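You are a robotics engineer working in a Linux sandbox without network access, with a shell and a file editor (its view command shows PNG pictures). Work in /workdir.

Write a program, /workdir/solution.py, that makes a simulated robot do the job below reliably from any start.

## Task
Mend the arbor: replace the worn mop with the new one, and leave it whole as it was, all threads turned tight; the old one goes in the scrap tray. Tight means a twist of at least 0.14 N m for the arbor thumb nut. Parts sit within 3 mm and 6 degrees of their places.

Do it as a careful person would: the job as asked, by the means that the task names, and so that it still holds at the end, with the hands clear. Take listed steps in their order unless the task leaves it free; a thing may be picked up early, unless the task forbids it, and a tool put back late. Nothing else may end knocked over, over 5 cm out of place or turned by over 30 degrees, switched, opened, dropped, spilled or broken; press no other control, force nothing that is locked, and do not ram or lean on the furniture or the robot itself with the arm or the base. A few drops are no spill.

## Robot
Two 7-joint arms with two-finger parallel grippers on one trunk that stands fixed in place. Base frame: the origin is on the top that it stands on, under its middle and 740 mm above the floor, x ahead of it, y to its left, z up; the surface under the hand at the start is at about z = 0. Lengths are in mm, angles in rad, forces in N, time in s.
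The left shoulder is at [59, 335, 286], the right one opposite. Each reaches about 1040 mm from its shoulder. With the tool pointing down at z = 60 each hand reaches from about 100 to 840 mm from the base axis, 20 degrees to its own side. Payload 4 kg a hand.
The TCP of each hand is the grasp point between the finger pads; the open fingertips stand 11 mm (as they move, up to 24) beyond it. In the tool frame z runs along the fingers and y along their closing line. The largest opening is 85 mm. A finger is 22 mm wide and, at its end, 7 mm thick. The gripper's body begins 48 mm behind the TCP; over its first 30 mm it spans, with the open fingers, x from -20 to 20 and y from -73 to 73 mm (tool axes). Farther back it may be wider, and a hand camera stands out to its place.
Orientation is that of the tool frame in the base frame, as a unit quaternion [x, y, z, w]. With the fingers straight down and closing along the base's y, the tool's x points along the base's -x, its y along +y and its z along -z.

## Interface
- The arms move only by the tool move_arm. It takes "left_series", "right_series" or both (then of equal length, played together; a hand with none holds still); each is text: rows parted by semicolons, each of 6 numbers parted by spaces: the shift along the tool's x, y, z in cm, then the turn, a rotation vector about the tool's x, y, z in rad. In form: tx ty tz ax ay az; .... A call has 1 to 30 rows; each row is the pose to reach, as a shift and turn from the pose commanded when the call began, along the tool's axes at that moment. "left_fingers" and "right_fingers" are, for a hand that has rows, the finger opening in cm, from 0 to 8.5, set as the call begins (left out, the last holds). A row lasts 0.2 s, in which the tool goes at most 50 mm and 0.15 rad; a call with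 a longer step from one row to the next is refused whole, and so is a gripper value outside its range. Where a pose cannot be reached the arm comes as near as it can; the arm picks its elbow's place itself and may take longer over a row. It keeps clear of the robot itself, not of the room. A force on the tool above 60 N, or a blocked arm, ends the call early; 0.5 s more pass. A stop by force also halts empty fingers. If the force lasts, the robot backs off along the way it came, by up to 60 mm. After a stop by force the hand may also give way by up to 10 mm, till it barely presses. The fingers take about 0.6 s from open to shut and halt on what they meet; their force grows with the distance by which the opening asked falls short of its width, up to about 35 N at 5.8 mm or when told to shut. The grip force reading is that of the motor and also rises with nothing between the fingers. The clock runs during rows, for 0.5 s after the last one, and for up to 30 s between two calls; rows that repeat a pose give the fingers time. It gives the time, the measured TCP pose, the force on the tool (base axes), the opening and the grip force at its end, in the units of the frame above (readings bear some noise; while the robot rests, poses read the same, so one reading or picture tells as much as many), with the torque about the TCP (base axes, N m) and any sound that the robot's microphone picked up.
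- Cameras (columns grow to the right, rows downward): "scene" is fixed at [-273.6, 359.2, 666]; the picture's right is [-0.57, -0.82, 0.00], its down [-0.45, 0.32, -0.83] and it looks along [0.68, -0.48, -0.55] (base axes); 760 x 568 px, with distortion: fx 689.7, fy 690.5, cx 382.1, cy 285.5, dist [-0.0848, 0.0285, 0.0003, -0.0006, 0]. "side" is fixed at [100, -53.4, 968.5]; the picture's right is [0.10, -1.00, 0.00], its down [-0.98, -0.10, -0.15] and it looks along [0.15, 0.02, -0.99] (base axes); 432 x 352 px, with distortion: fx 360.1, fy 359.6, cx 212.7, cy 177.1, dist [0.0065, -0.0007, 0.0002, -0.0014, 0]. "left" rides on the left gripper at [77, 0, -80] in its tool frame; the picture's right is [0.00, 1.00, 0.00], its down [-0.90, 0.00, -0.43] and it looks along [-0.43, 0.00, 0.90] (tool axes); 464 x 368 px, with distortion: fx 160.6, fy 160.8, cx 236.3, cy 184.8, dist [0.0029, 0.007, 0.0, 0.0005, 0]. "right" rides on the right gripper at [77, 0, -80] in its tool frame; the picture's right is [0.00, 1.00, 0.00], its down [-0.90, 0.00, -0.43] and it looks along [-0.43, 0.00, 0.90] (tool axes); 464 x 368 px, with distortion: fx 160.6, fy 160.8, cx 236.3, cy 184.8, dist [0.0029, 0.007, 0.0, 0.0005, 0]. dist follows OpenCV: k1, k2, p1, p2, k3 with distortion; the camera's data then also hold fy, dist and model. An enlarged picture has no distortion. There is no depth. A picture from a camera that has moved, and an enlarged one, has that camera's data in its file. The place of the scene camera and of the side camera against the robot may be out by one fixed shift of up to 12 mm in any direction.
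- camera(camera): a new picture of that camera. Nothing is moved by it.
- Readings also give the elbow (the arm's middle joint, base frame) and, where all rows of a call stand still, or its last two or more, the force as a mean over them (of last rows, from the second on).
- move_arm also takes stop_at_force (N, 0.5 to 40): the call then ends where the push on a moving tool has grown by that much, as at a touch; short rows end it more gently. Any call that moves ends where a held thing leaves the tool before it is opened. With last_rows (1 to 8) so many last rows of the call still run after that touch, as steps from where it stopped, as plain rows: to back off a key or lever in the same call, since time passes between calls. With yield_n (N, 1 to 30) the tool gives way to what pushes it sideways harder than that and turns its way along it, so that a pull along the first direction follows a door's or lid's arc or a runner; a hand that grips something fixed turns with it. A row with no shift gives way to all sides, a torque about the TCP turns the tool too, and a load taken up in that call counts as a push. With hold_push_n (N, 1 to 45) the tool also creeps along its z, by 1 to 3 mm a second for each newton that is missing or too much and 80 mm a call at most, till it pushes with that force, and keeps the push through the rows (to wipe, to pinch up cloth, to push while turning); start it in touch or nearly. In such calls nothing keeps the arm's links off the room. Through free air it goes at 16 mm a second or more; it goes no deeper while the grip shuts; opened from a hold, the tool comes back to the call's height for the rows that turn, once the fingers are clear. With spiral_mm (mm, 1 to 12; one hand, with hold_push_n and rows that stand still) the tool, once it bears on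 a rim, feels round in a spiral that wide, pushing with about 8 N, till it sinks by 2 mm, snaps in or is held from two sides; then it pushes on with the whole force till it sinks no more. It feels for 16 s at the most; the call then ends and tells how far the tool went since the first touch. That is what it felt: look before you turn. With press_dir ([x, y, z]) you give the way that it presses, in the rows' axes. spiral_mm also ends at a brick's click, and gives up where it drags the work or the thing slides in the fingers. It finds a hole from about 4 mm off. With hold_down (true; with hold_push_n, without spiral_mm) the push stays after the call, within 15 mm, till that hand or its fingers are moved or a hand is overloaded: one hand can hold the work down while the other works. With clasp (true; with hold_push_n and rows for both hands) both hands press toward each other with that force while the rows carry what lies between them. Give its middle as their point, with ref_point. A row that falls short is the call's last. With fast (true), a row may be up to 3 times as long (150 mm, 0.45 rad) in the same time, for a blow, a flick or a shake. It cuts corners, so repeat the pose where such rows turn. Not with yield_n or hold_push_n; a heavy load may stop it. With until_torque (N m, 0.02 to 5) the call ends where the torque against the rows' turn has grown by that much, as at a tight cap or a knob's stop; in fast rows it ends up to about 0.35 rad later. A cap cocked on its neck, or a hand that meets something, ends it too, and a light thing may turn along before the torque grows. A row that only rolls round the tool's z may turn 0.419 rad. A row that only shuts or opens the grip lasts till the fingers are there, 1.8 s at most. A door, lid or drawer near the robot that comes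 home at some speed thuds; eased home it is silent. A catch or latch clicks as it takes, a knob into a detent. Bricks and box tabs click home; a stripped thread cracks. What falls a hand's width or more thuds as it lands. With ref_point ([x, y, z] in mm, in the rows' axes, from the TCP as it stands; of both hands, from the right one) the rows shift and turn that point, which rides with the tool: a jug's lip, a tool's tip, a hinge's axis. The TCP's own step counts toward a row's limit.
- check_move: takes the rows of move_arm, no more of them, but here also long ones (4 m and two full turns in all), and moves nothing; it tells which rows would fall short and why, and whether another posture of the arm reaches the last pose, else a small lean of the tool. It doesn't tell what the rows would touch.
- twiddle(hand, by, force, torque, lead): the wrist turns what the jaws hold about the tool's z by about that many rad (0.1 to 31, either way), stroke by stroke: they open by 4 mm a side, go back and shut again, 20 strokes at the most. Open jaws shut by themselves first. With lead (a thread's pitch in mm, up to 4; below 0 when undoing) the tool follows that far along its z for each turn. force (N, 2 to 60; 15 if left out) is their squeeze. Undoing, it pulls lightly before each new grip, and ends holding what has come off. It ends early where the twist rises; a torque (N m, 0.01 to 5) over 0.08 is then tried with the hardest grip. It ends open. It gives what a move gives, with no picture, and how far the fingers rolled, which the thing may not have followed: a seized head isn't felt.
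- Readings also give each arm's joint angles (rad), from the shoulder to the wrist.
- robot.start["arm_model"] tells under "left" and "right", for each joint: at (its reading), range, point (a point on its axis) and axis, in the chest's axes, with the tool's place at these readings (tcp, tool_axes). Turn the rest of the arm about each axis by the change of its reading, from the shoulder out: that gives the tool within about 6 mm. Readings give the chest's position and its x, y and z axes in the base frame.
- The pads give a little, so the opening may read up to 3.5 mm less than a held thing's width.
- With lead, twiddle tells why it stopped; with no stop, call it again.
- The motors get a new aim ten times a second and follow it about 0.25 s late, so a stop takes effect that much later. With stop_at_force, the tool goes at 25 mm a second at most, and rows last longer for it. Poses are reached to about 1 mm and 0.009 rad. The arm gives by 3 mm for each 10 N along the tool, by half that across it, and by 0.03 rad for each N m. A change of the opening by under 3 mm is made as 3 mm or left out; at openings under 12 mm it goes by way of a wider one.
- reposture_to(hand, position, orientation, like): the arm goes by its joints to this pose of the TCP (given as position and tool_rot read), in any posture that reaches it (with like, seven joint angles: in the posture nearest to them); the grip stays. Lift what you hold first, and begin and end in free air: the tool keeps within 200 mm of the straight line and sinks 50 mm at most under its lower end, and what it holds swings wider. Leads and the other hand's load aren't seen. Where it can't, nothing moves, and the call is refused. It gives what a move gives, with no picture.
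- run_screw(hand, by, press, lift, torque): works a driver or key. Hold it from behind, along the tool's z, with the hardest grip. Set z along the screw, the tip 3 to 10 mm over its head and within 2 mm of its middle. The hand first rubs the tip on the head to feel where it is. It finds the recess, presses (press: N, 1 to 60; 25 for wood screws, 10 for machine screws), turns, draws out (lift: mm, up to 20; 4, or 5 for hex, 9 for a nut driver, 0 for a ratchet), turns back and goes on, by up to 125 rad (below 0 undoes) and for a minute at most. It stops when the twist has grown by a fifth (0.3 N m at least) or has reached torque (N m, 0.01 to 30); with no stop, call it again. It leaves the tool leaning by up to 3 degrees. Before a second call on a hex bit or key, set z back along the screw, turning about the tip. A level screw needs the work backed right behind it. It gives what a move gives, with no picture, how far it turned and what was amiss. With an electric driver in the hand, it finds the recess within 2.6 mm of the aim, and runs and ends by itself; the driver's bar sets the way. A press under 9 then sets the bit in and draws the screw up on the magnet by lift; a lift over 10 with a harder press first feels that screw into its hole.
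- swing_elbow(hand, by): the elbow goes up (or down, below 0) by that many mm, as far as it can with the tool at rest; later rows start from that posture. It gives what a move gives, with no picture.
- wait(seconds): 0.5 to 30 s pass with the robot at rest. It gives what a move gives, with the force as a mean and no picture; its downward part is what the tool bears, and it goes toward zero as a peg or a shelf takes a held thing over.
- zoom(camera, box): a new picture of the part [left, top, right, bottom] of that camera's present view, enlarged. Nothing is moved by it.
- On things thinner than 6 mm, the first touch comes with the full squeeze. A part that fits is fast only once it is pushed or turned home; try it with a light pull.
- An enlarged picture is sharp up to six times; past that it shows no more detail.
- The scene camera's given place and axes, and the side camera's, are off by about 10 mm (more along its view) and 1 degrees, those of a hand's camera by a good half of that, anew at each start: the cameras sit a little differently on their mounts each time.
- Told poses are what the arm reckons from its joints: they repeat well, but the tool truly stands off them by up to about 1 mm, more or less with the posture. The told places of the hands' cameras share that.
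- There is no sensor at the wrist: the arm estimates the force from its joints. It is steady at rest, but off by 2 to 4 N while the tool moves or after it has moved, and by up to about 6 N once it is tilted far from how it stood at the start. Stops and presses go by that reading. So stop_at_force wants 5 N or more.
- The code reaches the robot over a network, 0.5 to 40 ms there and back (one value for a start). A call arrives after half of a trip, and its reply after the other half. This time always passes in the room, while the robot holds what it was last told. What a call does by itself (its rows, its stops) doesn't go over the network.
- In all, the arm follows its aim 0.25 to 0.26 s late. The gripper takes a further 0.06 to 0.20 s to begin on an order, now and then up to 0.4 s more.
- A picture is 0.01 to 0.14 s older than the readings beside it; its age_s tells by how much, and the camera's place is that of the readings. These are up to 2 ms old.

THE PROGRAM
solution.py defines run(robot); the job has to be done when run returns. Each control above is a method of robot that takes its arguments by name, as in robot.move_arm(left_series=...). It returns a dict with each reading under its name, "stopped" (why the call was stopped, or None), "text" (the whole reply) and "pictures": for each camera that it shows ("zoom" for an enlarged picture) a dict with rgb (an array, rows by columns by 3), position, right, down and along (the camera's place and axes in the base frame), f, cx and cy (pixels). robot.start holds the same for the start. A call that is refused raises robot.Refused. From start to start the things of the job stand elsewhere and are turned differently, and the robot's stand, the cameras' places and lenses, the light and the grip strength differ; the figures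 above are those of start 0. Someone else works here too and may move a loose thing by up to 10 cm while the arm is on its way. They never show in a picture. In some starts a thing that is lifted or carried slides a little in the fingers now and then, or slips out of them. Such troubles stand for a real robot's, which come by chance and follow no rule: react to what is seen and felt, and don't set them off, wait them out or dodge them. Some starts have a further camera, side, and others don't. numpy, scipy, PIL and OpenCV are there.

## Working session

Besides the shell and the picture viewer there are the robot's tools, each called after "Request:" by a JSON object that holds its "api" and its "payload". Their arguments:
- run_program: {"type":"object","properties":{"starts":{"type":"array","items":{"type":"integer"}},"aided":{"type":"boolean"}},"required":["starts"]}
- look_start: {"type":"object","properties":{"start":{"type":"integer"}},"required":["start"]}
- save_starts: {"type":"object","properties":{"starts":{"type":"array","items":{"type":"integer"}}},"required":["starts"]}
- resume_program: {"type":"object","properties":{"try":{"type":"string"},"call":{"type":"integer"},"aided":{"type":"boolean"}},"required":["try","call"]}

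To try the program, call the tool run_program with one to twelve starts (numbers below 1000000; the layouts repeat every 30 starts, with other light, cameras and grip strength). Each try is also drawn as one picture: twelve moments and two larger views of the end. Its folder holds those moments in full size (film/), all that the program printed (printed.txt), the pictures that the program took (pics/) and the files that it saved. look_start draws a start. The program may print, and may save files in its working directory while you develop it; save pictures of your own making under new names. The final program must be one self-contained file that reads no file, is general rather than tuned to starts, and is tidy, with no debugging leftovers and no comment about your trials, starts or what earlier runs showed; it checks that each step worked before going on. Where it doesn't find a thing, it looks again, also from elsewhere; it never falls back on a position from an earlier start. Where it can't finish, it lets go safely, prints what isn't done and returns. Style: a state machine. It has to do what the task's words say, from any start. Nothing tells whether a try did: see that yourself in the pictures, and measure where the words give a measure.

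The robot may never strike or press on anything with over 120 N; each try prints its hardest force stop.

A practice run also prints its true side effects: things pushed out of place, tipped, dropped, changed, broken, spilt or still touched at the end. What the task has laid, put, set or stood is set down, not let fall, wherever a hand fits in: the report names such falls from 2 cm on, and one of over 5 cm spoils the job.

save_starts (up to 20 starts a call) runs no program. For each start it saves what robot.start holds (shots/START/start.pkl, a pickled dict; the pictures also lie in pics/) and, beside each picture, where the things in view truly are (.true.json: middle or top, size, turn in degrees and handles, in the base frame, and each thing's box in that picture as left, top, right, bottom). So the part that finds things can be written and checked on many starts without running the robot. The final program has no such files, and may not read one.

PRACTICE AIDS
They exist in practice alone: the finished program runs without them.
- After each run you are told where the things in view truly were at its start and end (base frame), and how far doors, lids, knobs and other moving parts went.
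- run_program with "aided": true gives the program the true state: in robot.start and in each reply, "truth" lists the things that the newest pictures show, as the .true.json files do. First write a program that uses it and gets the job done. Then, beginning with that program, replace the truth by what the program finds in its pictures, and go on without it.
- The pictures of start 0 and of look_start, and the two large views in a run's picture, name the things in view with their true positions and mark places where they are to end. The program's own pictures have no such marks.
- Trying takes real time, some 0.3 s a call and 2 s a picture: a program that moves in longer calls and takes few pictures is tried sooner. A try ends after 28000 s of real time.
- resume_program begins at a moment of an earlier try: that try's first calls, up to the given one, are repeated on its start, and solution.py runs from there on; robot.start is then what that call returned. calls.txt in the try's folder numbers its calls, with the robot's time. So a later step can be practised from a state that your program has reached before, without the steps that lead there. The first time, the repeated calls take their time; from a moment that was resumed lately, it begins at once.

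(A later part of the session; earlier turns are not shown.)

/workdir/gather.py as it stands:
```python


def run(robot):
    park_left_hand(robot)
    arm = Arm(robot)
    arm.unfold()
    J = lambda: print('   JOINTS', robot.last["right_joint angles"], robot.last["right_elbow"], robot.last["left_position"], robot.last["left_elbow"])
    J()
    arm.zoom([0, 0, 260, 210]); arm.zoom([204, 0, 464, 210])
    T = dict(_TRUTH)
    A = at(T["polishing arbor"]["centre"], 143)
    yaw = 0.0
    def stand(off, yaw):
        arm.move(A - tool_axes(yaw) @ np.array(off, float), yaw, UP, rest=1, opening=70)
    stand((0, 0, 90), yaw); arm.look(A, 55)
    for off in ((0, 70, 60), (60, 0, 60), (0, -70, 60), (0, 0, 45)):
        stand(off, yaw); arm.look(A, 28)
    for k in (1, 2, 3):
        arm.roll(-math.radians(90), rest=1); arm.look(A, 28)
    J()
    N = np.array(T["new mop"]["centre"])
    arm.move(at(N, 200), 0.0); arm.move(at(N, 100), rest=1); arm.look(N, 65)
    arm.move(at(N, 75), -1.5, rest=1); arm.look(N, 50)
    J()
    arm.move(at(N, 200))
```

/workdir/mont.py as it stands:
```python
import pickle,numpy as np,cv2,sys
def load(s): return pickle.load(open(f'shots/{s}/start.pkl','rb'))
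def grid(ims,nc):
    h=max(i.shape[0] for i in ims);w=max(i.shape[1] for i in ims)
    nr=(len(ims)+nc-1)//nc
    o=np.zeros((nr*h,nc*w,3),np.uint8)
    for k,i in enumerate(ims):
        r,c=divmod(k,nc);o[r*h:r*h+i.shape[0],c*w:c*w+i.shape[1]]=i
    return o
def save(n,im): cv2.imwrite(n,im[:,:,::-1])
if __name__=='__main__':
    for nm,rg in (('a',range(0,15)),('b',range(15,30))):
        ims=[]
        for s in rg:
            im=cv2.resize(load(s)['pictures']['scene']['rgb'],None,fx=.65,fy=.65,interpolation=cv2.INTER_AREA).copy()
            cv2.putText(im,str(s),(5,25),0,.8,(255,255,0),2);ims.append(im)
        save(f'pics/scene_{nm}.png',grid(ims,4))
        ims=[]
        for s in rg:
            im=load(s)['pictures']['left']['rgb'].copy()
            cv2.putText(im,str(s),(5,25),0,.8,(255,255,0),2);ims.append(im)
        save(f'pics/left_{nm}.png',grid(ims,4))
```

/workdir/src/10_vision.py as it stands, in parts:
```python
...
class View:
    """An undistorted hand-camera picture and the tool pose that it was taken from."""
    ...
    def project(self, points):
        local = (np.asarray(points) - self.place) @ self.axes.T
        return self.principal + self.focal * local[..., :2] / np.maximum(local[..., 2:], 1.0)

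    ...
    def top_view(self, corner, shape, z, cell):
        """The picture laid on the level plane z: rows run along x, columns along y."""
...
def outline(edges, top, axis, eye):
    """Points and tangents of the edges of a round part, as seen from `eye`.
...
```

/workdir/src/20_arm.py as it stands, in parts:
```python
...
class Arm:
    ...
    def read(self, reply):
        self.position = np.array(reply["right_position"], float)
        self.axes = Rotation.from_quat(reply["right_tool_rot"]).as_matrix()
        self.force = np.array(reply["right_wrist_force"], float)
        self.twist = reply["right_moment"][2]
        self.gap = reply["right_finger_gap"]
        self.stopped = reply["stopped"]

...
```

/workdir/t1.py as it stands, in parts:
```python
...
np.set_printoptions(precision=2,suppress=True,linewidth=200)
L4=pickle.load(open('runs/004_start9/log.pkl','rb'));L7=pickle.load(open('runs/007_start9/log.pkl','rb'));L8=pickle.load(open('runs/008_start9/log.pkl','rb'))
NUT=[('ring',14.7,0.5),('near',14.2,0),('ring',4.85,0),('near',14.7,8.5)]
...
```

```bash
cd /workdir; cat > off.py <<'E'
import pickle,glob,sys,re
from mont import grid,save
for f in sorted(glob.glob('src/*.py')): exec(open(f).read())
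np.set_printoptions(precision=2,suppress=True,linewidth=200,legacy='1.25')
def log(d):
    L=pickle.load(open(d+'/log.pkl','rb'))
    for l in L: l['pic']['rgb']=cv2.imdecode(l['pic']['rgb'],1)
    return L
def runs(p): return sorted(glob.glob(f'runs/{p}_start*'),key=lambda d:int(d.split('start')[1]))
def V(l,mount=np.zeros(6)): return View(l['pic'],l['tcp'],mount)
def truth(L):
    T={}
    for l in L:
        for t in l['truth'] or []: T[t['name']]=t
    return T
def draw(v,E,f,k=2,col=(0,255,255)):
    im=cv2.resize(v.rgb,None,fx=k,fy=k,interpolation=cv2.INTER_CUBIC)
    for p in v.project(outline(E,f.top,f.axis,v.place)[0]): cv2.circle(im,(int(round((p[0]+.5)*k-.5)),int(round((p[1]+.5)*k-.5))),1 if k>1 else 0,col,-1)
    return im
def label(im,t):
    im=np.ascontiguousarray(im); cv2.putText(im,str(t),(4,16),0,.5,(255,255,0),1); return im
E
python3 - <<'E'
exec(open('off.py').read())
ims=[]
for d in runs('012'):
    L=log(d); vs=[V(L[0]),V(L[1])]
    tops=[v.top_view((60,-400),(240,440),0.,2.) for v in vs]
    w=[s*1.0+1e-6 for t,s in tops]
    im=sum(t*x[...,None] for (t,s),x in zip(tops,w))/sum(w)[...,None]*(tops[0][1]|tops[1][1])[...,None]
    ims.append(label(im.astype(np.uint8),d.split('start')[1]))
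save('pics/a.png',grid(ims,4))
E
```

```text
(no output)
```

View /workdir/pics/a.png

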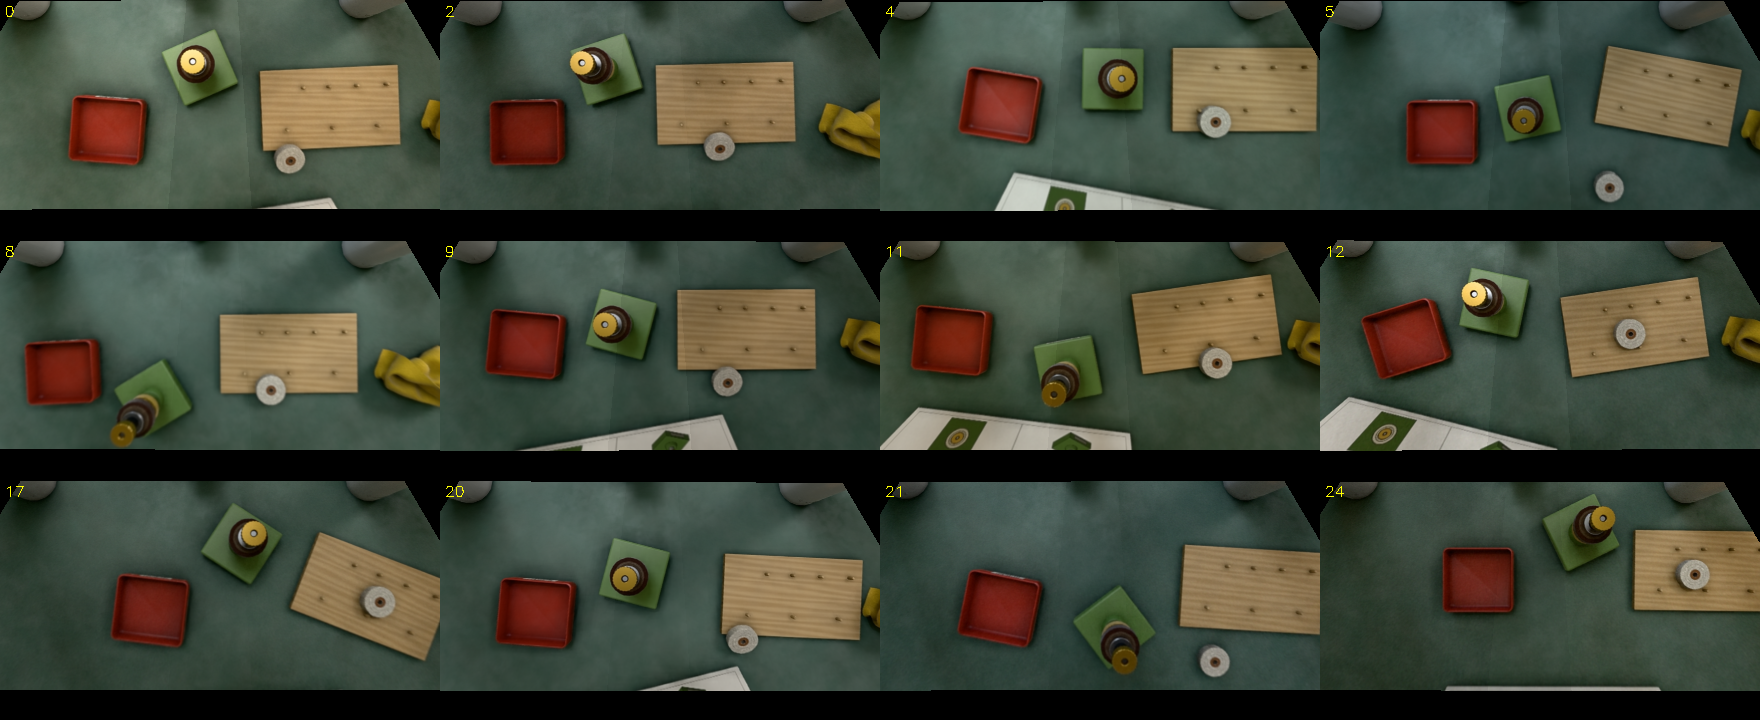

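```bash
cd /workdir; ls; wc -l src/*.py dbg.py gather.py off.py; cat src/00_head.py src/05_parts.py src/10_vision.py
```

```text
chk.py
dbg.py
explib.py
gather.py
mont.py
off.py
pics
runs
shots
showlog.py
solution.py
src
start0
summ.py
t1.py
t2.py
    8 src/00_head.py
   21 src/05_parts.py
  222 src/10_vision.py
  150 src/20_arm.py
   52 dbg.py
   25 gather.py
   21 off.py
  499 total
import math
from collections import namedtuple

import cv2
import numpy as np
from scipy.optimize import least_squares
from scipy.spatial.transform import Rotation


# ---------------------------------------------------------------- the parts (mm)

# seat: height of its underside on the arbor; grip: the TCP's height over its underside;
# opening: of the fingers around it; edges: what the camera sees of it (see `outline`)
Part = namedtuple("Part", "name radius height seat grip opening edges")

MOP_EDGES = [("ring", 4.6, 0), ("ring", 9.7, 0), ("ring", 14.6, 0), ("ring", 19.5, 0), ("far", 27, 0.5)]
NUT = Part("thumb nut", 15, 14, 129, 26, 44,
           [("ring", 14.65, 0.5), ("near", 14.1, 0), ("ring", 4.7, 0), ("near", 14.65, 8.8)])
COLLAR = Part("collar", 10, 16, 112, 28, 38,
              [("ring", 9.85, 0.6), ("near", 9.3, 0), ("ring", 4.85, 0), ("far", 4.3, 0.6),
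               ("near", 9.85, 15.3)])
FLANGE = Part("flange", 16, 8, 104, 26, 48,
              [("ring", 15.65, 0.6), ("near", 15.1, 0), ("ring", 4.85, 0), ("far", 4.3, 0.6)])
WORN_MOP = Part("worn mop", 28, 14, 90, 22, 72, MOP_EDGES)
NEW_MOP = Part("new mop", 28, 14, 90, 23, 72, MOP_EDGES)

SPINDLE_TIP = 140.0
SPINDLE_EDGES = [("ring", 2.95, 0), ("sides", 4, (1.5, 10))]
PITCH = 1.25
# ---------------------------------------------------------------- geometry

UP = np.array([0.0, 0.0, 1.0])
CAMERA_PLACE = np.array([77.0, 0.0, -80.0])         # nominal, in the tool frame
CAMERA_AXES = np.array([[0.0, 1.0, 0.0],            # right, down, along
                        [-0.9027, 0.0, -0.4303],
                        [-0.4303, 0.0, 0.9027]])


def unit(v):
    return np.asarray(v, float) / np.linalg.norm(v)


def rotation(vector):
    return Rotation.from_rotvec(vector).as_matrix()


def lean(axis):
    """The angle of an axis against the vertical, in degrees."""
    return math.degrees(math.acos(min(1.0, abs(axis[2]))))


def tool_axes(yaw, normal=UP):
    """The tool pointing against `normal`; at yaw 0 its camera is on the robot's side."""
    upright = rotation(UP * yaw) @ np.diag([-1.0, 1.0, -1.0])
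    hinge = np.cross(UP, normal)
    sine = np.linalg.norm(hinge)
    if sine < 1e-6:
        return upright
    return rotation(hinge / sine * math.atan2(sine, normal[2])) @ upright


def at(xy, z):
    return np.array([xy[0], xy[1], z], float)


class View:
    """An undistorted hand-camera picture and the tool pose that it was taken from."""

    def __init__(self, picture, tcp, mount):
        told = np.array([picture["right"], picture["down"], picture["along"]])
        self.rgb = picture["rgb"]
        self.focal = picture["f"]
        self.principal = np.array([picture["cx"], picture["cy"]])
        self.tcp = np.array(tcp, float)
        self.tool = Rotation.from_matrix(told.T @ CAMERA_AXES).as_matrix()
        self.set_mount(mount)

    def set_mount(self, mount):
        self.place, self.axes = camera_pose(self.tcp, self.tool, mount)

    def project(self, points):
        local = (np.asarray(points) - self.place) @ self.axes.T
        return self.principal + self.focal * local[..., :2] / np.maximum(local[..., 2:], 1.0)

    def scale(self, point):
        """Pixels per mm at a point."""
        return self.focal / ((point - self.place) @ self.axes[2])

    def top_view(self, corner, shape, z, cell):
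        """The picture laid on the level plane z: rows run along x, columns along y."""
        i, j = np.mgrid[:shape[0], :shape[1]]
        plane = np.stack([corner[0] + i * cell, corner[1] + j * cell, np.full(i.shape, z)], -1)
        pixels = self.project(plane).astype(np.float32)
        image = self.rgb.astype(np.float32)
        shrink = cell * self.scale(plane[shape[0] // 2, shape[1] // 2])
        if shrink > 1.3:
            image = cv2.GaussianBlur(image, (0, 0), min(3.0, 0.4 * shrink))
        top = cv2.remap(image, pixels, None, cv2.INTER_LINEAR, borderMode=cv2.BORDER_REPLICATE)
        return top, self.shows(pixels)

    def shows(self, pixels):
        return np.all((pixels >= 1) & (pixels <= np.array(self.rgb.shape[1::-1]) - 2), -1)


def camera_pose(tcp, tool, mount):
    """Place and axes of the hand camera; `mount` is its shift and turn off the nominal."""
    return tcp + tool @ (CAMERA_PLACE + mount[:3]), CAMERA_AXES @ rotation(mount[3:]).T @ tool.T


# ---------------------------------------------------------------- finding round parts by their edges

Fit = namedtuple("Fit", "top axis score")


def outline(edges, top, axis, eye):
    """Points and tangents of the edges of a round part, as seen from `eye`.

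    An edge is (kind, radius, depth under the top face): a whole "ring", the "near" or
    "far" half of one, or the two "sides" of the wall between two depths.
    """
    towards = eye - top
    front = unit(towards - axis * (towards @ axis) + 1e-6)
    side = np.cross(axis, front)
    points, tangents = [], []
    for kind, radius, depth in edges:
        if kind == "sides":
            depths = np.arange(depth[0], depth[1], 0.7)[:, None]
            for sign in (-1, 1):
                points.append(top + sign * radius * side - depths * axis)
                tangents.append(np.tile(axis, (len(depths), 1)))
            continue
        start, span = {"ring": (0, 360), "near": (-75, 150), "far": (100, 160)}[kind]
        count = int(np.clip(radius * 8, 48, 120) * span / 360)
        angle = np.radians(start + span * (np.arange(count) + 0.5) / count)[:, None]
        points.append(top - depth * axis + radius * (np.cos(angle) * front + np.sin(angle) * side))
        tangents.append(np.cos(angle) * side - np.sin(angle) * front)
    return np.vstack(points), np.vstack(tangents)


def edge_field(image, blur):
    """Edge strength (0 to 1) times the doubled edge direction, as a complex number a pixel."""
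    tone = cv2.GaussianBlur(np.log(image.astype(np.float32) + 12), (0, 0), blur)
    across = cv2.Sobel(tone, cv2.CV_32F, 1, 0) / 8
    down = cv2.Sobel(tone, cv2.CV_32F, 0, 1) / 8
    field = np.sum((across + 1j * down) ** 2, -1)
    size = np.abs(field)
    floor = max(0.04 / blur, 2.5 * math.sqrt(np.percentile(size, 35)))
    return field / (size + 1e-9) * (size / (size + floor ** 2))


def search_level(view, edges, around, reach, count=1):
    """The likeliest places of an upright part whose top lies level with `around`."""
    radius = max(edge[1] for edge in edges)
    cell = max(0.3, 1.0 / view.scale(around), reach / 250)
    points, tangents = outline(edges, around, UP, view.place)

    def on_plane(p):
        rays = p - view.place
        return (view.place + rays * (around[2] - view.place[2]) / rays[:, 2:] - around)[:, :2] / cell

    spots = on_plane(points)
    along = on_plane(points + 0.1 * tangents) - spots
    normal = (along[:, 0] - 1j * along[:, 1]) / np.hypot(*along.T)
    half = int(np.abs(spots).max()) + 2
    kernel = np.zeros((2 * half + 1,) * 2, complex)
    np.add.at(kernel, tuple((np.round(spots).astype(int) + half).T), normal ** 2 / len(spots))

    size = int(reach / cell) + half
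    corner = around[:2] - size * cell
    top, seen = view.top_view(corner, (2 * size + 1,) * 2, around[2], cell)
    field = edge_field(top, 1.0) * seen
    score = sum(cv2.filter2D(f.astype(np.float32), -1, k.astype(np.float32))
                for f, k in ((field.real, kernel.real), (field.imag, kernel.imag)))
    score = cv2.GaussianBlur(score, (0, 0), max(0.6, 0.025 * radius / cell))[half:-half, half:-half]
    found = []
    for _ in range(count):
        i, j = np.unravel_index(score.argmax(), score.shape)
        found.append(Fit(at(corner + (np.array([i, j]) + half) * cell, around[2]), UP, float(score[i, j])))
        cv2.circle(score, (int(j), int(i)), int(max(3.0, 0.3 * radius) / cell), -1.0, -1)
    return found


def refine(view, edges, top, axis, freedom, slack=1.0, visible=None):
    """Pull the part's outline onto the picture's edges.

    `freedom` holds how far (mm) the top may go along the base's x, y and z, and how far (rad)
    the axis may lean; `slack` is how far (mm) the outline may be off to begin with.
    """
    if not hasattr(view, "field"):
        view.field = edge_field(view.rgb, 1.0)
    top, axis = np.array(top, float), unit(axis)
    stiffness = 1.0 / np.maximum(np.array([*freedom, freedom[3]]), 1e-5) ** 2
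    moved = np.zeros(5)
    score = 0.0
    for spread in np.r_[np.geomspace(max(1.0, slack * view.scale(top)), 0.9, 9), 0.9, 0.9]:
        points, tangents = outline(edges, top, axis, view.place)
        pixels = view.project(points)
        keep = view.shows(pixels) & (visible(points) if visible else True)
        if keep.sum() < 0.4 * len(points):
            return Fit(top, axis, 0.0)
        points, tangents, pixels = points[keep], tangents[keep], pixels[keep]
        along = view.project(points + 0.05 * tangents) - pixels
        normal = along[:, ::-1] * [1, -1] / np.hypot(*along.T)[:, None]

        offsets = np.linspace(-2.5, 2.5, 21) * spread
        probes = (pixels[:, None] + offsets[None, :, None] * normal[:, None]).astype(np.float32)
        found = (cv2.remap(view.field.real, probes, None, cv2.INTER_LINEAR)
                 + 1j * cv2.remap(view.field.imag, probes, None, cv2.INTER_LINEAR))
        match = np.maximum(0, (found * (normal[:, :1] - 1j * normal[:, 1:]) ** 2).real)
        score = float(match[:, 10].mean())
        pull = match ** 2 * np.exp(-0.5 * (offsets / spread) ** 2)
        weight = pull.max(1)
        error = (pull @ offsets) / (pull.sum(1) + 1e-6)

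        hinges = [unit(np.cross(axis, [0.3, 1, 0.1]))]
        hinges.append(np.cross(axis, hinges[0]))
        motions = [np.broadcast_to(e, points.shape) for e in np.eye(3)]
        motions += [np.cross(hinge, points - top) for hinge in hinges]
        slope = np.stack([((view.project(points + 0.01 * m) - pixels) * normal).sum(1) / 0.01
                          for m in motions], 1)
        weighted = slope.T * weight / (10 * spread ** 2)
        step = np.linalg.solve(weighted @ slope + np.diag(stiffness),
                               weighted @ (1.6 * error) - stiffness * moved)
        moved += step
        top = top + step[:3]
        axis = rotation(step[3] * hinges[0] + step[4] * hinges[1]) @ axis
    return Fit(top, axis, score)


def solve_mount(sightings, height):
    """The camera's mount and the place of one fixed point, from views of that point.

    A sighting is (view, the point in that camera's axes). Returns the mount, the point and
    the miss of each sighting in mm.
    """
    def misses(x):
        out = []
        for view, seen in sightings:
            place, axes = camera_pose(view.tcp, view.tool, x[:6])
            miss = axes @ (at(x[6:], height) - place) - seen
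            ray = unit(seen)
            out.append(miss - 0.9 * ray * (miss @ ray))
        return np.array(out)

    def residuals(x):
        return np.r_[misses(x).ravel() / 0.25, x[:3] / 12, x[3:6] / 0.02]

    view, seen = sightings[0]
    first = np.r_[np.zeros(6), (view.place + view.axes.T @ seen)[:2]]
    x = least_squares(residuals, first, loss="soft_l1", x_scale=[1, 1, 1, 0.01, 0.01, 0.01, 1, 1]).x
    return x[:6], at(x[6:], height), np.linalg.norm(misses(x), axis=1)
```

```bash
cd /workdir; cat src/20_arm.py; echo ------; cat dbg.py; echo ------; cat gather.py; echo ------; cat off.py
```

```text
# ---------------------------------------------------------------- the arm and its camera

SHOULDER = np.array([59.0, -335.0])                 # the right one; the right arm does the work
OVERVIEW = np.array([300.0, 30.0, 300.0])
ROLL_STEP = 0.2


def series(rows):
    return ";".join(" ".join(f"{value:.5f}" for value in row) for row in rows)


def turn_between(axes, other):
    """The turn from one set of tool axes to another, as a rotation vector about the first."""
    return Rotation.from_matrix(axes.T @ other).as_rotvec()


def bearing(point, shoulder=SHOULDER):
    return math.atan2(point[1] - shoulder[1], point[0] - shoulder[0])


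def yaw_range(point):
    """The yaws that the wrist can take over a point."""
    return bearing(point) - math.radians(350), bearing(point) - math.radians(25)


class Arm:
    """The right arm. Rows count from the commanded pose, so that pose is tracked as `aim`."""

    def __init__(self, robot):
        self.robot = robot
        self.lens = robot.start["pictures"]["right"]
        self.mount = np.zeros(6)
        self.yaw = 0.0
        self.read(robot.start)
        self.adopt_measured()

    def read(self, reply):
        self.position = np.array(reply["right_position"], float)
        self.axes = Rotation.from_quat(reply["right_tool_rot"]).as_matrix()
        self.force = np.array(reply["right_wrist_force"], float)
        self.twist = reply["right_moment"][2]
        self.gap = reply["right_finger_gap"]
        self.stopped = reply["stopped"]

    def set_aim(self, position, yaw, normal):
        self.aim, self.yaw, self.normal = np.array(position, float), yaw, unit(normal)
        self.aim_axes = tool_axes(self.yaw, self.normal)

    def adopt_measured(self):
        normal = -self.axes[:, 2]
        self.set_aim(self.position, self.yaw - turn_between(tool_axes(self.yaw, normal), self.axes)[2], normal)

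    def call(self, rows, opening=None, **options):
        if opening is not None:
            options["right_fingers"] = round(opening / 10, 2)
        self.read(self.robot.move_arm(right_series=series(rows), **options))

    def move(self, position, yaw=None, normal=None, step=45.0, rest=0, **options):
        """Go to a pose along a straight line. False if the tool did not get there.

        With `rest` it then stands still for so many rows, and has to be in free air.
        """
        start = np.r_[self.aim, self.yaw, self.normal]
        way = np.r_[position, self.yaw if yaw is None else yaw,
                    self.normal if normal is None else normal] - start
        turn = abs(way[3]) + np.linalg.norm(way[4:])
        count = max(1, math.ceil(np.linalg.norm(way[:3]) / step), math.ceil(turn / 0.135))
        poses = [start + way * min(1.0, (i + 1) / count) for i in range(count + rest)]
        for batch in np.array_split(poses, math.ceil(len(poses) / (21 if turn > 2.8 else 30))):
            self.call([np.r_[self.aim_axes.T @ (pose[:3] - self.aim) / 10,
                             turn_between(self.aim_axes, tool_axes(pose[3], unit(pose[4:])))]
                       for pose in batch], **options)
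            end = batch[-1]
            if self.stopped:
                end = start + way * ((self.position - start[:3]) @ way[:3]) / max(way[:3] @ way[:3], 1e-6)
            self.set_aim(end[:3], end[3], end[4:])
            if self.stopped:
                if "row's line" not in self.stopped:
                    self.adopt_measured()
                return False
        return self.follow_measured() if rest else True

    def follow_measured(self):
        """Keep the tracked aim from drifting, without taking over the scatter of one landing."""
        miss, twist = self.position - self.aim, turn_between(self.aim_axes, self.axes)
        if np.linalg.norm(miss) > 3 or np.linalg.norm(twist) > 0.03:
            self.adopt_measured()
            return False
        self.aim = self.aim + 0.3 * miss
        self.aim_axes = self.aim_axes @ rotation(0.25 * twist)
        return True

    def roll(self, angle, step=ROLL_STEP, delay=0, rest=0, **options):
        """Turn about the tool's z, counter-clockwise from above, after `delay` still rows."""
        count = max(1, math.ceil(abs(angle) / step))
        shares = np.clip(np.arange(1 - delay, count + rest + 1) / count, 0, 1)
        done = 0.0
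        for batch in np.array_split(shares * angle, math.ceil(len(shares) / 30)):
            self.call([[0, 0, 0, 0, 0, done - turn] for turn in batch], **options)
            self.yaw += batch[-1] - done
            self.aim_axes = self.aim_axes @ rotation([0, 0, done - batch[-1]])
            done = batch[-1]
            if self.stopped:
                return False
        return True

    def grip(self, opening):
        self.call([np.zeros(6)], opening=opening)

    def unfold(self):
        """Go to the overview pose in the plain posture, from which the whole table is in reach."""
        self.move(at(self.aim, max(self.aim[2], 230)))
        self.move(OVERVIEW + [0, -60, 20], rest=1)
        heading = bearing(OVERVIEW)
        self.read(self.robot.reposture_to(
            hand="right", position=OVERVIEW.tolist(), orientation=[0.0, 1.0, 0.0, 0.0],
            like=[heading, 0.35, 0.0, 1.45, 0.0, 1.35, math.pi - heading]))
        self.set_aim(OVERVIEW, 0.0, UP)
        self.move(OVERVIEW, rest=1)

    def zoom(self, box):
        reply = self.robot.zoom(camera="right", box=[int(round(side)) for side in box])
        return View(reply["pictures"]["zoom"], self.position, self.mount)

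    def look(self, points, radius):
        """An enlarged picture of all that lies within `radius` of the points."""
        place, axes = camera_pose(self.position, self.axes, self.mount)
        local = (np.atleast_2d(points) - place) @ axes.T
        depth = np.maximum(local[:, 2:], 20.0)
        pixels = [self.lens["cx"], self.lens["cy"]] + self.lens["f"] * local[:, :2] / depth
        margin = self.lens["f"] * radius * np.linalg.norm(local, axis=1, keepdims=True) / depth ** 2
        low, high = (pixels - margin).min(0), (pixels + margin).max(0)
        frame = np.array(self.lens["rgb"].shape[1::-1])
        half = frame / 2 * np.clip(np.max((high - low) / frame), 1 / 6, 1)
        middle = np.clip((low + high) / 2, half, frame - half)
        return self.zoom([*(middle - half), *(middle + half)])


def park_left_hand(robot):
    """Draw the idle hand back from under the shelf and out to its own side."""
    shoulder = SHOULDER * [1, -1]
    start = np.array(robot.start["left_position"])
    axes = Rotation.from_quat(robot.start["left_tool_rot"]).as_matrix()
    back = np.array([345.0, start[1], 290.0])
    places = np.vstack([np.linspace(start, back, 7)[1:], np.linspace(back, [320.0, 640.0, 290.0], 20)[1:]])
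    robot.move_arm(left_series=series(
        np.r_[axes.T @ (place - start) / 10, axes.T @ UP * (bearing(place, shoulder) - bearing(start, shoulder))]
        for place in places))
------


# ================================================================ development aid (not in the final program)
import pickle as _pickle, sys as _sys
np.set_printoptions(precision=2, suppress=True, linewidth=220, legacy='1.25')
_LOG = []
_TRUTH = {}


class _Spy:
    def __init__(self, robot):
        self._robot = robot
        self.start = robot.start
        self.Refused = robot.Refused
        self.n = 0
        self.last = robot.start
        self._truth(robot.start)

    def _truth(self, r):
        for t in r.get("truth") or []:
            _TRUTH[t["name"]] = t

    def __getattr__(self, name):
        def call(**k):
            r = getattr(self._robot, name)(**k)
            self.n += 1
            self._truth(r)
            if name in ("zoom", "camera"):
                p = list(r["pictures"].values())[0]
                q = dict(p); q["rgb"] = cv2.imencode(".png", p["rgb"])[1]
                _LOG.append(dict(n=self.n, pic=q, tcp=self.last["right_position"], gap=self.last["right_finger_gap"], truth=r.get("truth"), box=k.get("box"), who=[_sys._getframe(i).f_code.co_name for i in range(1, 5)]))
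                print(f"  #{self.n} picture {len(_LOG) - 1}", k.get("box"), p["rgb"].shape[:2])
            elif "right_position" in r:
                self.last = r
                M = Rotation.from_quat(r["right_tool_rot"]).as_matrix()
                extra = [l for l in r["text"].split("\n") if not l.startswith(("time", "left_", "right_", "chest", "left joints", "right joints", "stopped"))]
                tr = [(t["name"].split()[-1][:3] if "mop" not in t["name"] else t["name"][:3], t["centre"], t["yaw"], t["tilt"]) for t in r.get("truth") or [] if t["name"] in ("arbor thumb nut", "arbor collar", "arbor flange", "worn mop", "new mop") and np.linalg.norm(np.array(t["centre"]) - r["right_position"]) < 36]
                print(f"  #{self.n} t{r['time']}", name if name != "move_arm" else "", {a: b for a, b in k.items() if "series" not in a} or "", r["right_position"], "yaw %.1f" % math.degrees(math.atan2(-M[1, 0], -M[0, 0])), "lean %.1f" % lean(M[:, 2]),
                      "F", r["right_wrist_force"], "Mz", r["right_moment"][2], "gap", r["right_finger_gap"], r["right_finger_force"], "j7", r["right_joint angles"][6], ("STOP " + r["stopped"][8:75]) if r["stopped"] else "", extra or "", tr or "")
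            return r
        return call


_run = run


def run(robot):
    try:
        _run(_Spy(robot))
    finally:
        _pickle.dump(_LOG, open("log.pkl", "wb"))
        print(" " * 1500)
------


def run(robot):
    park_left_hand(robot)
    arm = Arm(robot)
    arm.unfold()
    J = lambda: print('   JOINTS', robot.last["right_joint angles"], robot.last["right_elbow"], robot.last["left_position"], robot.last["left_elbow"])
    J()
    arm.zoom([0, 0, 260, 210]); arm.zoom([204, 0, 464, 210])
    T = dict(_TRUTH)
    A = at(T["polishing arbor"]["centre"], 143)
    yaw = 0.0
    def stand(off, yaw):
        arm.move(A - tool_axes(yaw) @ np.array(off, float), yaw, UP, rest=1, opening=70)
    stand((0, 0, 90), yaw); arm.look(A, 55)
    for off in ((0, 70, 60), (60, 0, 60), (0, -70, 60), (0, 0, 45)):
        stand(off, yaw); arm.look(A, 28)
    for k in (1, 2, 3):
        arm.roll(-math.radians(90), rest=1); arm.look(A, 28)
    J()
    N = np.array(T["new mop"]["centre"])
    arm.move(at(N, 200), 0.0); arm.move(at(N, 100), rest=1); arm.look(N, 65)
    arm.move(at(N, 75), -1.5, rest=1); arm.look(N, 50)
    J()
    arm.move(at(N, 200))
------
import pickle,glob,sys,re
from mont import grid,save
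for f in sorted(glob.glob('src/*.py')): exec(open(f).read())
np.set_printoptions(precision=2,suppress=True,linewidth=200,legacy='1.25')
def log(d):
    L=pickle.load(open(d+'/log.pkl','rb'))
    for l in L: l['pic']['rgb']=cv2.imdecode(l['pic']['rgb'],1)
    return L
def runs(p): return sorted(glob.glob(f'runs/{p}_start*'),key=lambda d:int(d.split('start')[1]))
def V(l,mount=np.zeros(6)): return View(l['pic'],l['tcp'],mount)
def truth(L):
    T={}
    for l in L:
        for t in l['truth'] or []: T[t['name']]=t
    return T
def draw(v,E,f,k=2,col=(0,255,255)):
    im=cv2.resize(v.rgb,None,fx=k,fy=k,interpolation=cv2.INTER_CUBIC)
    for p in v.project(outline(E,f.top,f.axis,v.place)[0]): cv2.circle(im,(int(round((p[0]+.5)*k-.5)),int(round((p[1]+.5)*k-.5))),1 if k>1 else 0,col,-1)
    return im
def label(im,t):
    im=np.ascontiguousarray(im); cv2.putText(im,str(t),(4,16),0,.5,(255,255,0),1); return im
```

```bash
cd /workdir; cat t1.py; echo -----; cat t2.py; echo ----; cat mont.py; ls runs | tail -30; cat shots/0/*.true.json | head -c 3500; ls shots/0 shots/0/pics; nproc
```

```text
import pickle
exec(open('src/00_head.py').read()+open('src/10_vision.py').read())
from mont import grid,save
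np.set_printoptions(precision=2,suppress=True,linewidth=200)
L4=pickle.load(open('runs/004_start9/log.pkl','rb'));L7=pickle.load(open('runs/007_start9/log.pkl','rb'));L8=pickle.load(open('runs/008_start9/log.pkl','rb'))
NUT=[('ring',14.7,0.5),('near',14.2,0),('ring',4.85,0),('near',14.7,8.5)]
def draw(v,edges,f):
    im=cv2.resize(v.rgb,None,fx=2,fy=2,interpolation=cv2.INTER_CUBIC)
    for p in v.project(outline(edges,f.top,f.axis,v.place)[0]): cv2.circle(im,(int(p[0]*2+.5+.5),int(p[1]*2+.5+.5)),1,(255,0,255),-1)
    return im
if __name__=='__main__':
  mount=np.zeros(6)
  for it in range(2):
    S=[];ims=[]
    for i in (1,3,5,7,9):
        v=View(L4[i]['pic'],L4[i]['pose'][0],mount)
        c=search_level(v,NUT,np.array([228,-32,143.]),15,2)
        f=refine(v,NUT,c[0].top,UP,(5,5,10,0))
        print(c[0],c[1].score,f); ims.append(draw(v,NUT,f))
        S.append((v,v.axes@(f.top-v.place)))
    mount,P,m=solve_mount(S,143); print(mount[:3],np.degrees(mount[3:]),P,m)
  save('pics/a.png',grid(ims[1:],2))
-----
exec(open('t1.py').read().split("if __name__")[0])
from scipy.signal import find_peaks
mount=np.r_[-1.2,-1.04,-0.9,np.radians([0.86,1.12,0])]
def resp(v,edge,f):
    pts,tg=outline([edge],f.top,f.axis,v.place); px=v.project(pts); al=v.project(pts+.05*tg)-px; n=al[:,::-1]*[1,-1]/np.hypot(*al.T)[:,None]
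    im=cv2.GaussianBlur(np.log(v.rgb.astype(np.float32)+12),(0,0),.6)
    g=lambda p:cv2.remap(im,p[None].astype(np.float32),None,cv2.INTER_LINEAR)[0]
    return np.linalg.norm(g(px+.5*n)-g(px-.5*n),axis=1).mean()
def prof(v,f,R,H):
    for kind in('near','far'):
        rs=np.arange(2,R+2,.05); y=np.array([resp(v,(kind,r,0),f) for r in rs]); pk=find_peaks(y,prominence=.015)[0]
        print('   ',kind,[(round(rs[i],2),round(float(y[i]),2)) for i in pk])
    ds=np.arange(0,H+4,.1); y=np.array([resp(v,('near',R,d),f) for d in ds]); pk=find_peaks(y,prominence=.015)[0]
    print('    depth',[(round(ds[i],2),round(float(y[i]),2)) for i in pk])
np.set_printoptions(legacy='1.25')
NUT=[('ring',14.65,0.5),('near',14.1,0),('ring',4.7,0),('near',14.65,8.8)]
FL=[('ring',15.65,.6),('near',15.1,0),('ring',4.85,0),('far',4.3,.6)]
CO=[('ring',9.85,.6),('near',9.3,0),('ring',4.85,0),('far',4.3,.6),('near',9.85,15.5)]
MOP=[('ring',9.7,0),('ring',4.6,0),('ring',14.6,0),('ring',19.5,0),('far',27,0.5)]
SP=[('ring',2.95,0),('sides',4,(1.5,10)),('near',4,19.2)]
ims=[]
for nm,l,E,P,R,H in (('nut',L7[3],NUT,(350,40,14),14.7,14),('nuth',L7[0],NUT,(228,-32,188),14.7,14),('col',L7[9],CO,(351,-41,16),10,16),('colh',L7[7],CO,(228,-32,178),10,16),('fl',L7[15],FL,(364,-116,8),16,8),('flh',L7[13],FL,(228,-32,173),16,8),
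     ('worn',L7[16],MOP,(228,-32,104),28,14),('wornh',L7[19],MOP,(228,-32,182.5),28,14),('new',L8[6],MOP,(228,-32,104),28,14),('newh',L8[4],MOP,(227,-32,159),28,14),('sp',L7[22],SP,(228,-32,140),4,40),('sp',L8[6],SP,(228,-32,140),4,30)):
    v=View(l['pic'],l['pose'][0],mount); c=search_level(v,E,np.array(P,float),8,2); f=refine(v,E,c[0].top,UP,(5,5,0,0)); f2=refine(v,E,c[0].top,UP,(5,5,10,0))
    print(nm,l['pose'][0],c[0].top,round(c[0].score,2),round(c[1].score,2),f.top,f.score,f2.top); prof(v,f,R,H); ims.append(cv2.resize(draw(v,E,f),None,fx=.5,fy=.5,interpolation=cv2.INTER_AREA))
save('pics/a.png',grid(ims,4))
----
import pickle,numpy as np,cv2,sys
def load(s): return pickle.load(open(f'shots/{s}/start.pkl','rb'))
def grid(ims,nc):
    h=max(i.shape[0] for i in ims);w=max(i.shape[1] for i in ims)
    nr=(len(ims)+nc-1)//nc
    o=np.zeros((nr*h,nc*w,3),np.uint8)
    for k,i in enumerate(ims):
        r,c=divmod(k,nc);o[r*h:r*h+i.shape[0],c*w:c*w+i.shape[1]]=i
    return o
def save(n,im): cv2.imwrite(n,im[:,:,::-1])
if __name__=='__main__':
    for nm,rg in (('a',range(0,15)),('b',range(15,30))):
        ims=[]
        for s in rg:
            im=cv2.resize(load(s)['pictures']['scene']['rgb'],None,fx=.65,fy=.65,interpolation=cv2.INTER_AREA).copy()
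            cv2.putText(im,str(s),(5,25),0,.8,(255,255,0),2);ims.append(im)
        save(f'pics/scene_{nm}.png',grid(ims,4))
        ims=[]
        for s in rg:
            im=load(s)['pictures']['left']['rgb'].copy()
            cv2.putText(im,str(s),(5,25),0,.8,(255,255,0),2);ims.append(im)
        save(f'pics/left_{nm}.png',grid(ims,4))
003_start9
004_start9
005_start9
006_start9
007_start9
008_start9
009_start9
010_start0
010_start3
010_start4
010_start5
011_start11
011_start24
011_start9
012_start0
012_start11
012_start12
012_start17
012_start2
012_start20
012_start21
012_start24
012_start4
012_start5
012_start8
012_start9
shots/0:
pics
start.pkl

shots/0/pics:
000_left.json
000_left.png
000_left.true.json
000_right.json
000_right.png
000_right.true.json
000_scene.json
000_scene.png
000_scene.true.json
000_side.json
000_side.png
000_side.true.json
2cat: 'shots/0/*.true.json': No such file or directory
```

View /workdir/start0/pics/000_scene.png

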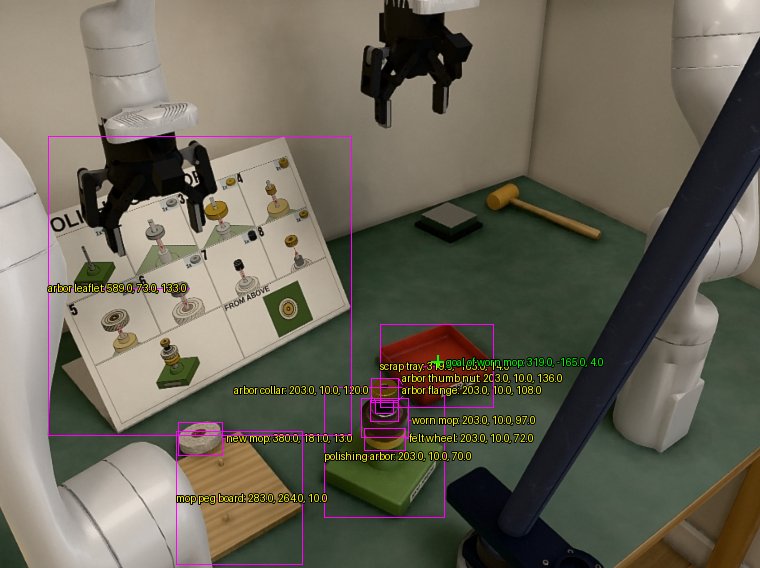

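```bash
cd /workdir; cat > t3.py <<'E'
from off import *
ims=[]
for d in runs('012'):
    L=log(d); T=truth(L)
    tops=[]
    for l in L[:2]:
        v=V(l); t,s=v.top_view((60,-420),(230,460),10,2.0); tops.append((t,s))
    (a,sa),(b,sb)=tops
    both=sa&sb
    g=np.median(a[both],0)/np.median(b[both],0)
    out=np.where(sa[...,None],a,b*g)*(sa|sb)[...,None]
    im=np.clip(out,0,255).astype(np.uint8)[::-1,::-1]
    print(d,g,np.median(out[sa|sb],0))
    ims.append(label(im,d[9:]))
save('pics/a.png',grid(ims,3))
E
python t3.py
```

```text
runs/012_start0 [1.26 1.24 1.26] [ 92.07 105.66  87.01]
runs/012_start2 [1.13 1.1  1.12] [65.77 79.2  67.15]
runs/012_start4 [1.19 1.17 1.19] [76.72 95.38 81.31]
runs/012_start5 [1.3  1.24 1.27] [62.06 80.56 72.21]
runs/012_start8 [1.07 1.05 1.06] [75.13 91.6  78.38]
runs/012_start9 [1.28 1.22 1.25] [62.84 78.11 65.96]
runs/012_start11 [1.18 1.15 1.2 ] [69.55 81.56 63.08]
runs/012_start12 [1.27 1.22 1.25] [71.58 86.59 73.48]
runs/012_start17 [1.04 1.02 1.03] [58.25 70.6  59.3 ]
runs/012_start20 [1.07 1.05 1.06] [67.28 81.3  71.33]
runs/012_start21 [1.1  1.07 1.08] [58.14 73.05 64.14]
runs/012_start24 [0.92 0.91 0.93] [53.01 64.84 52.07]
```

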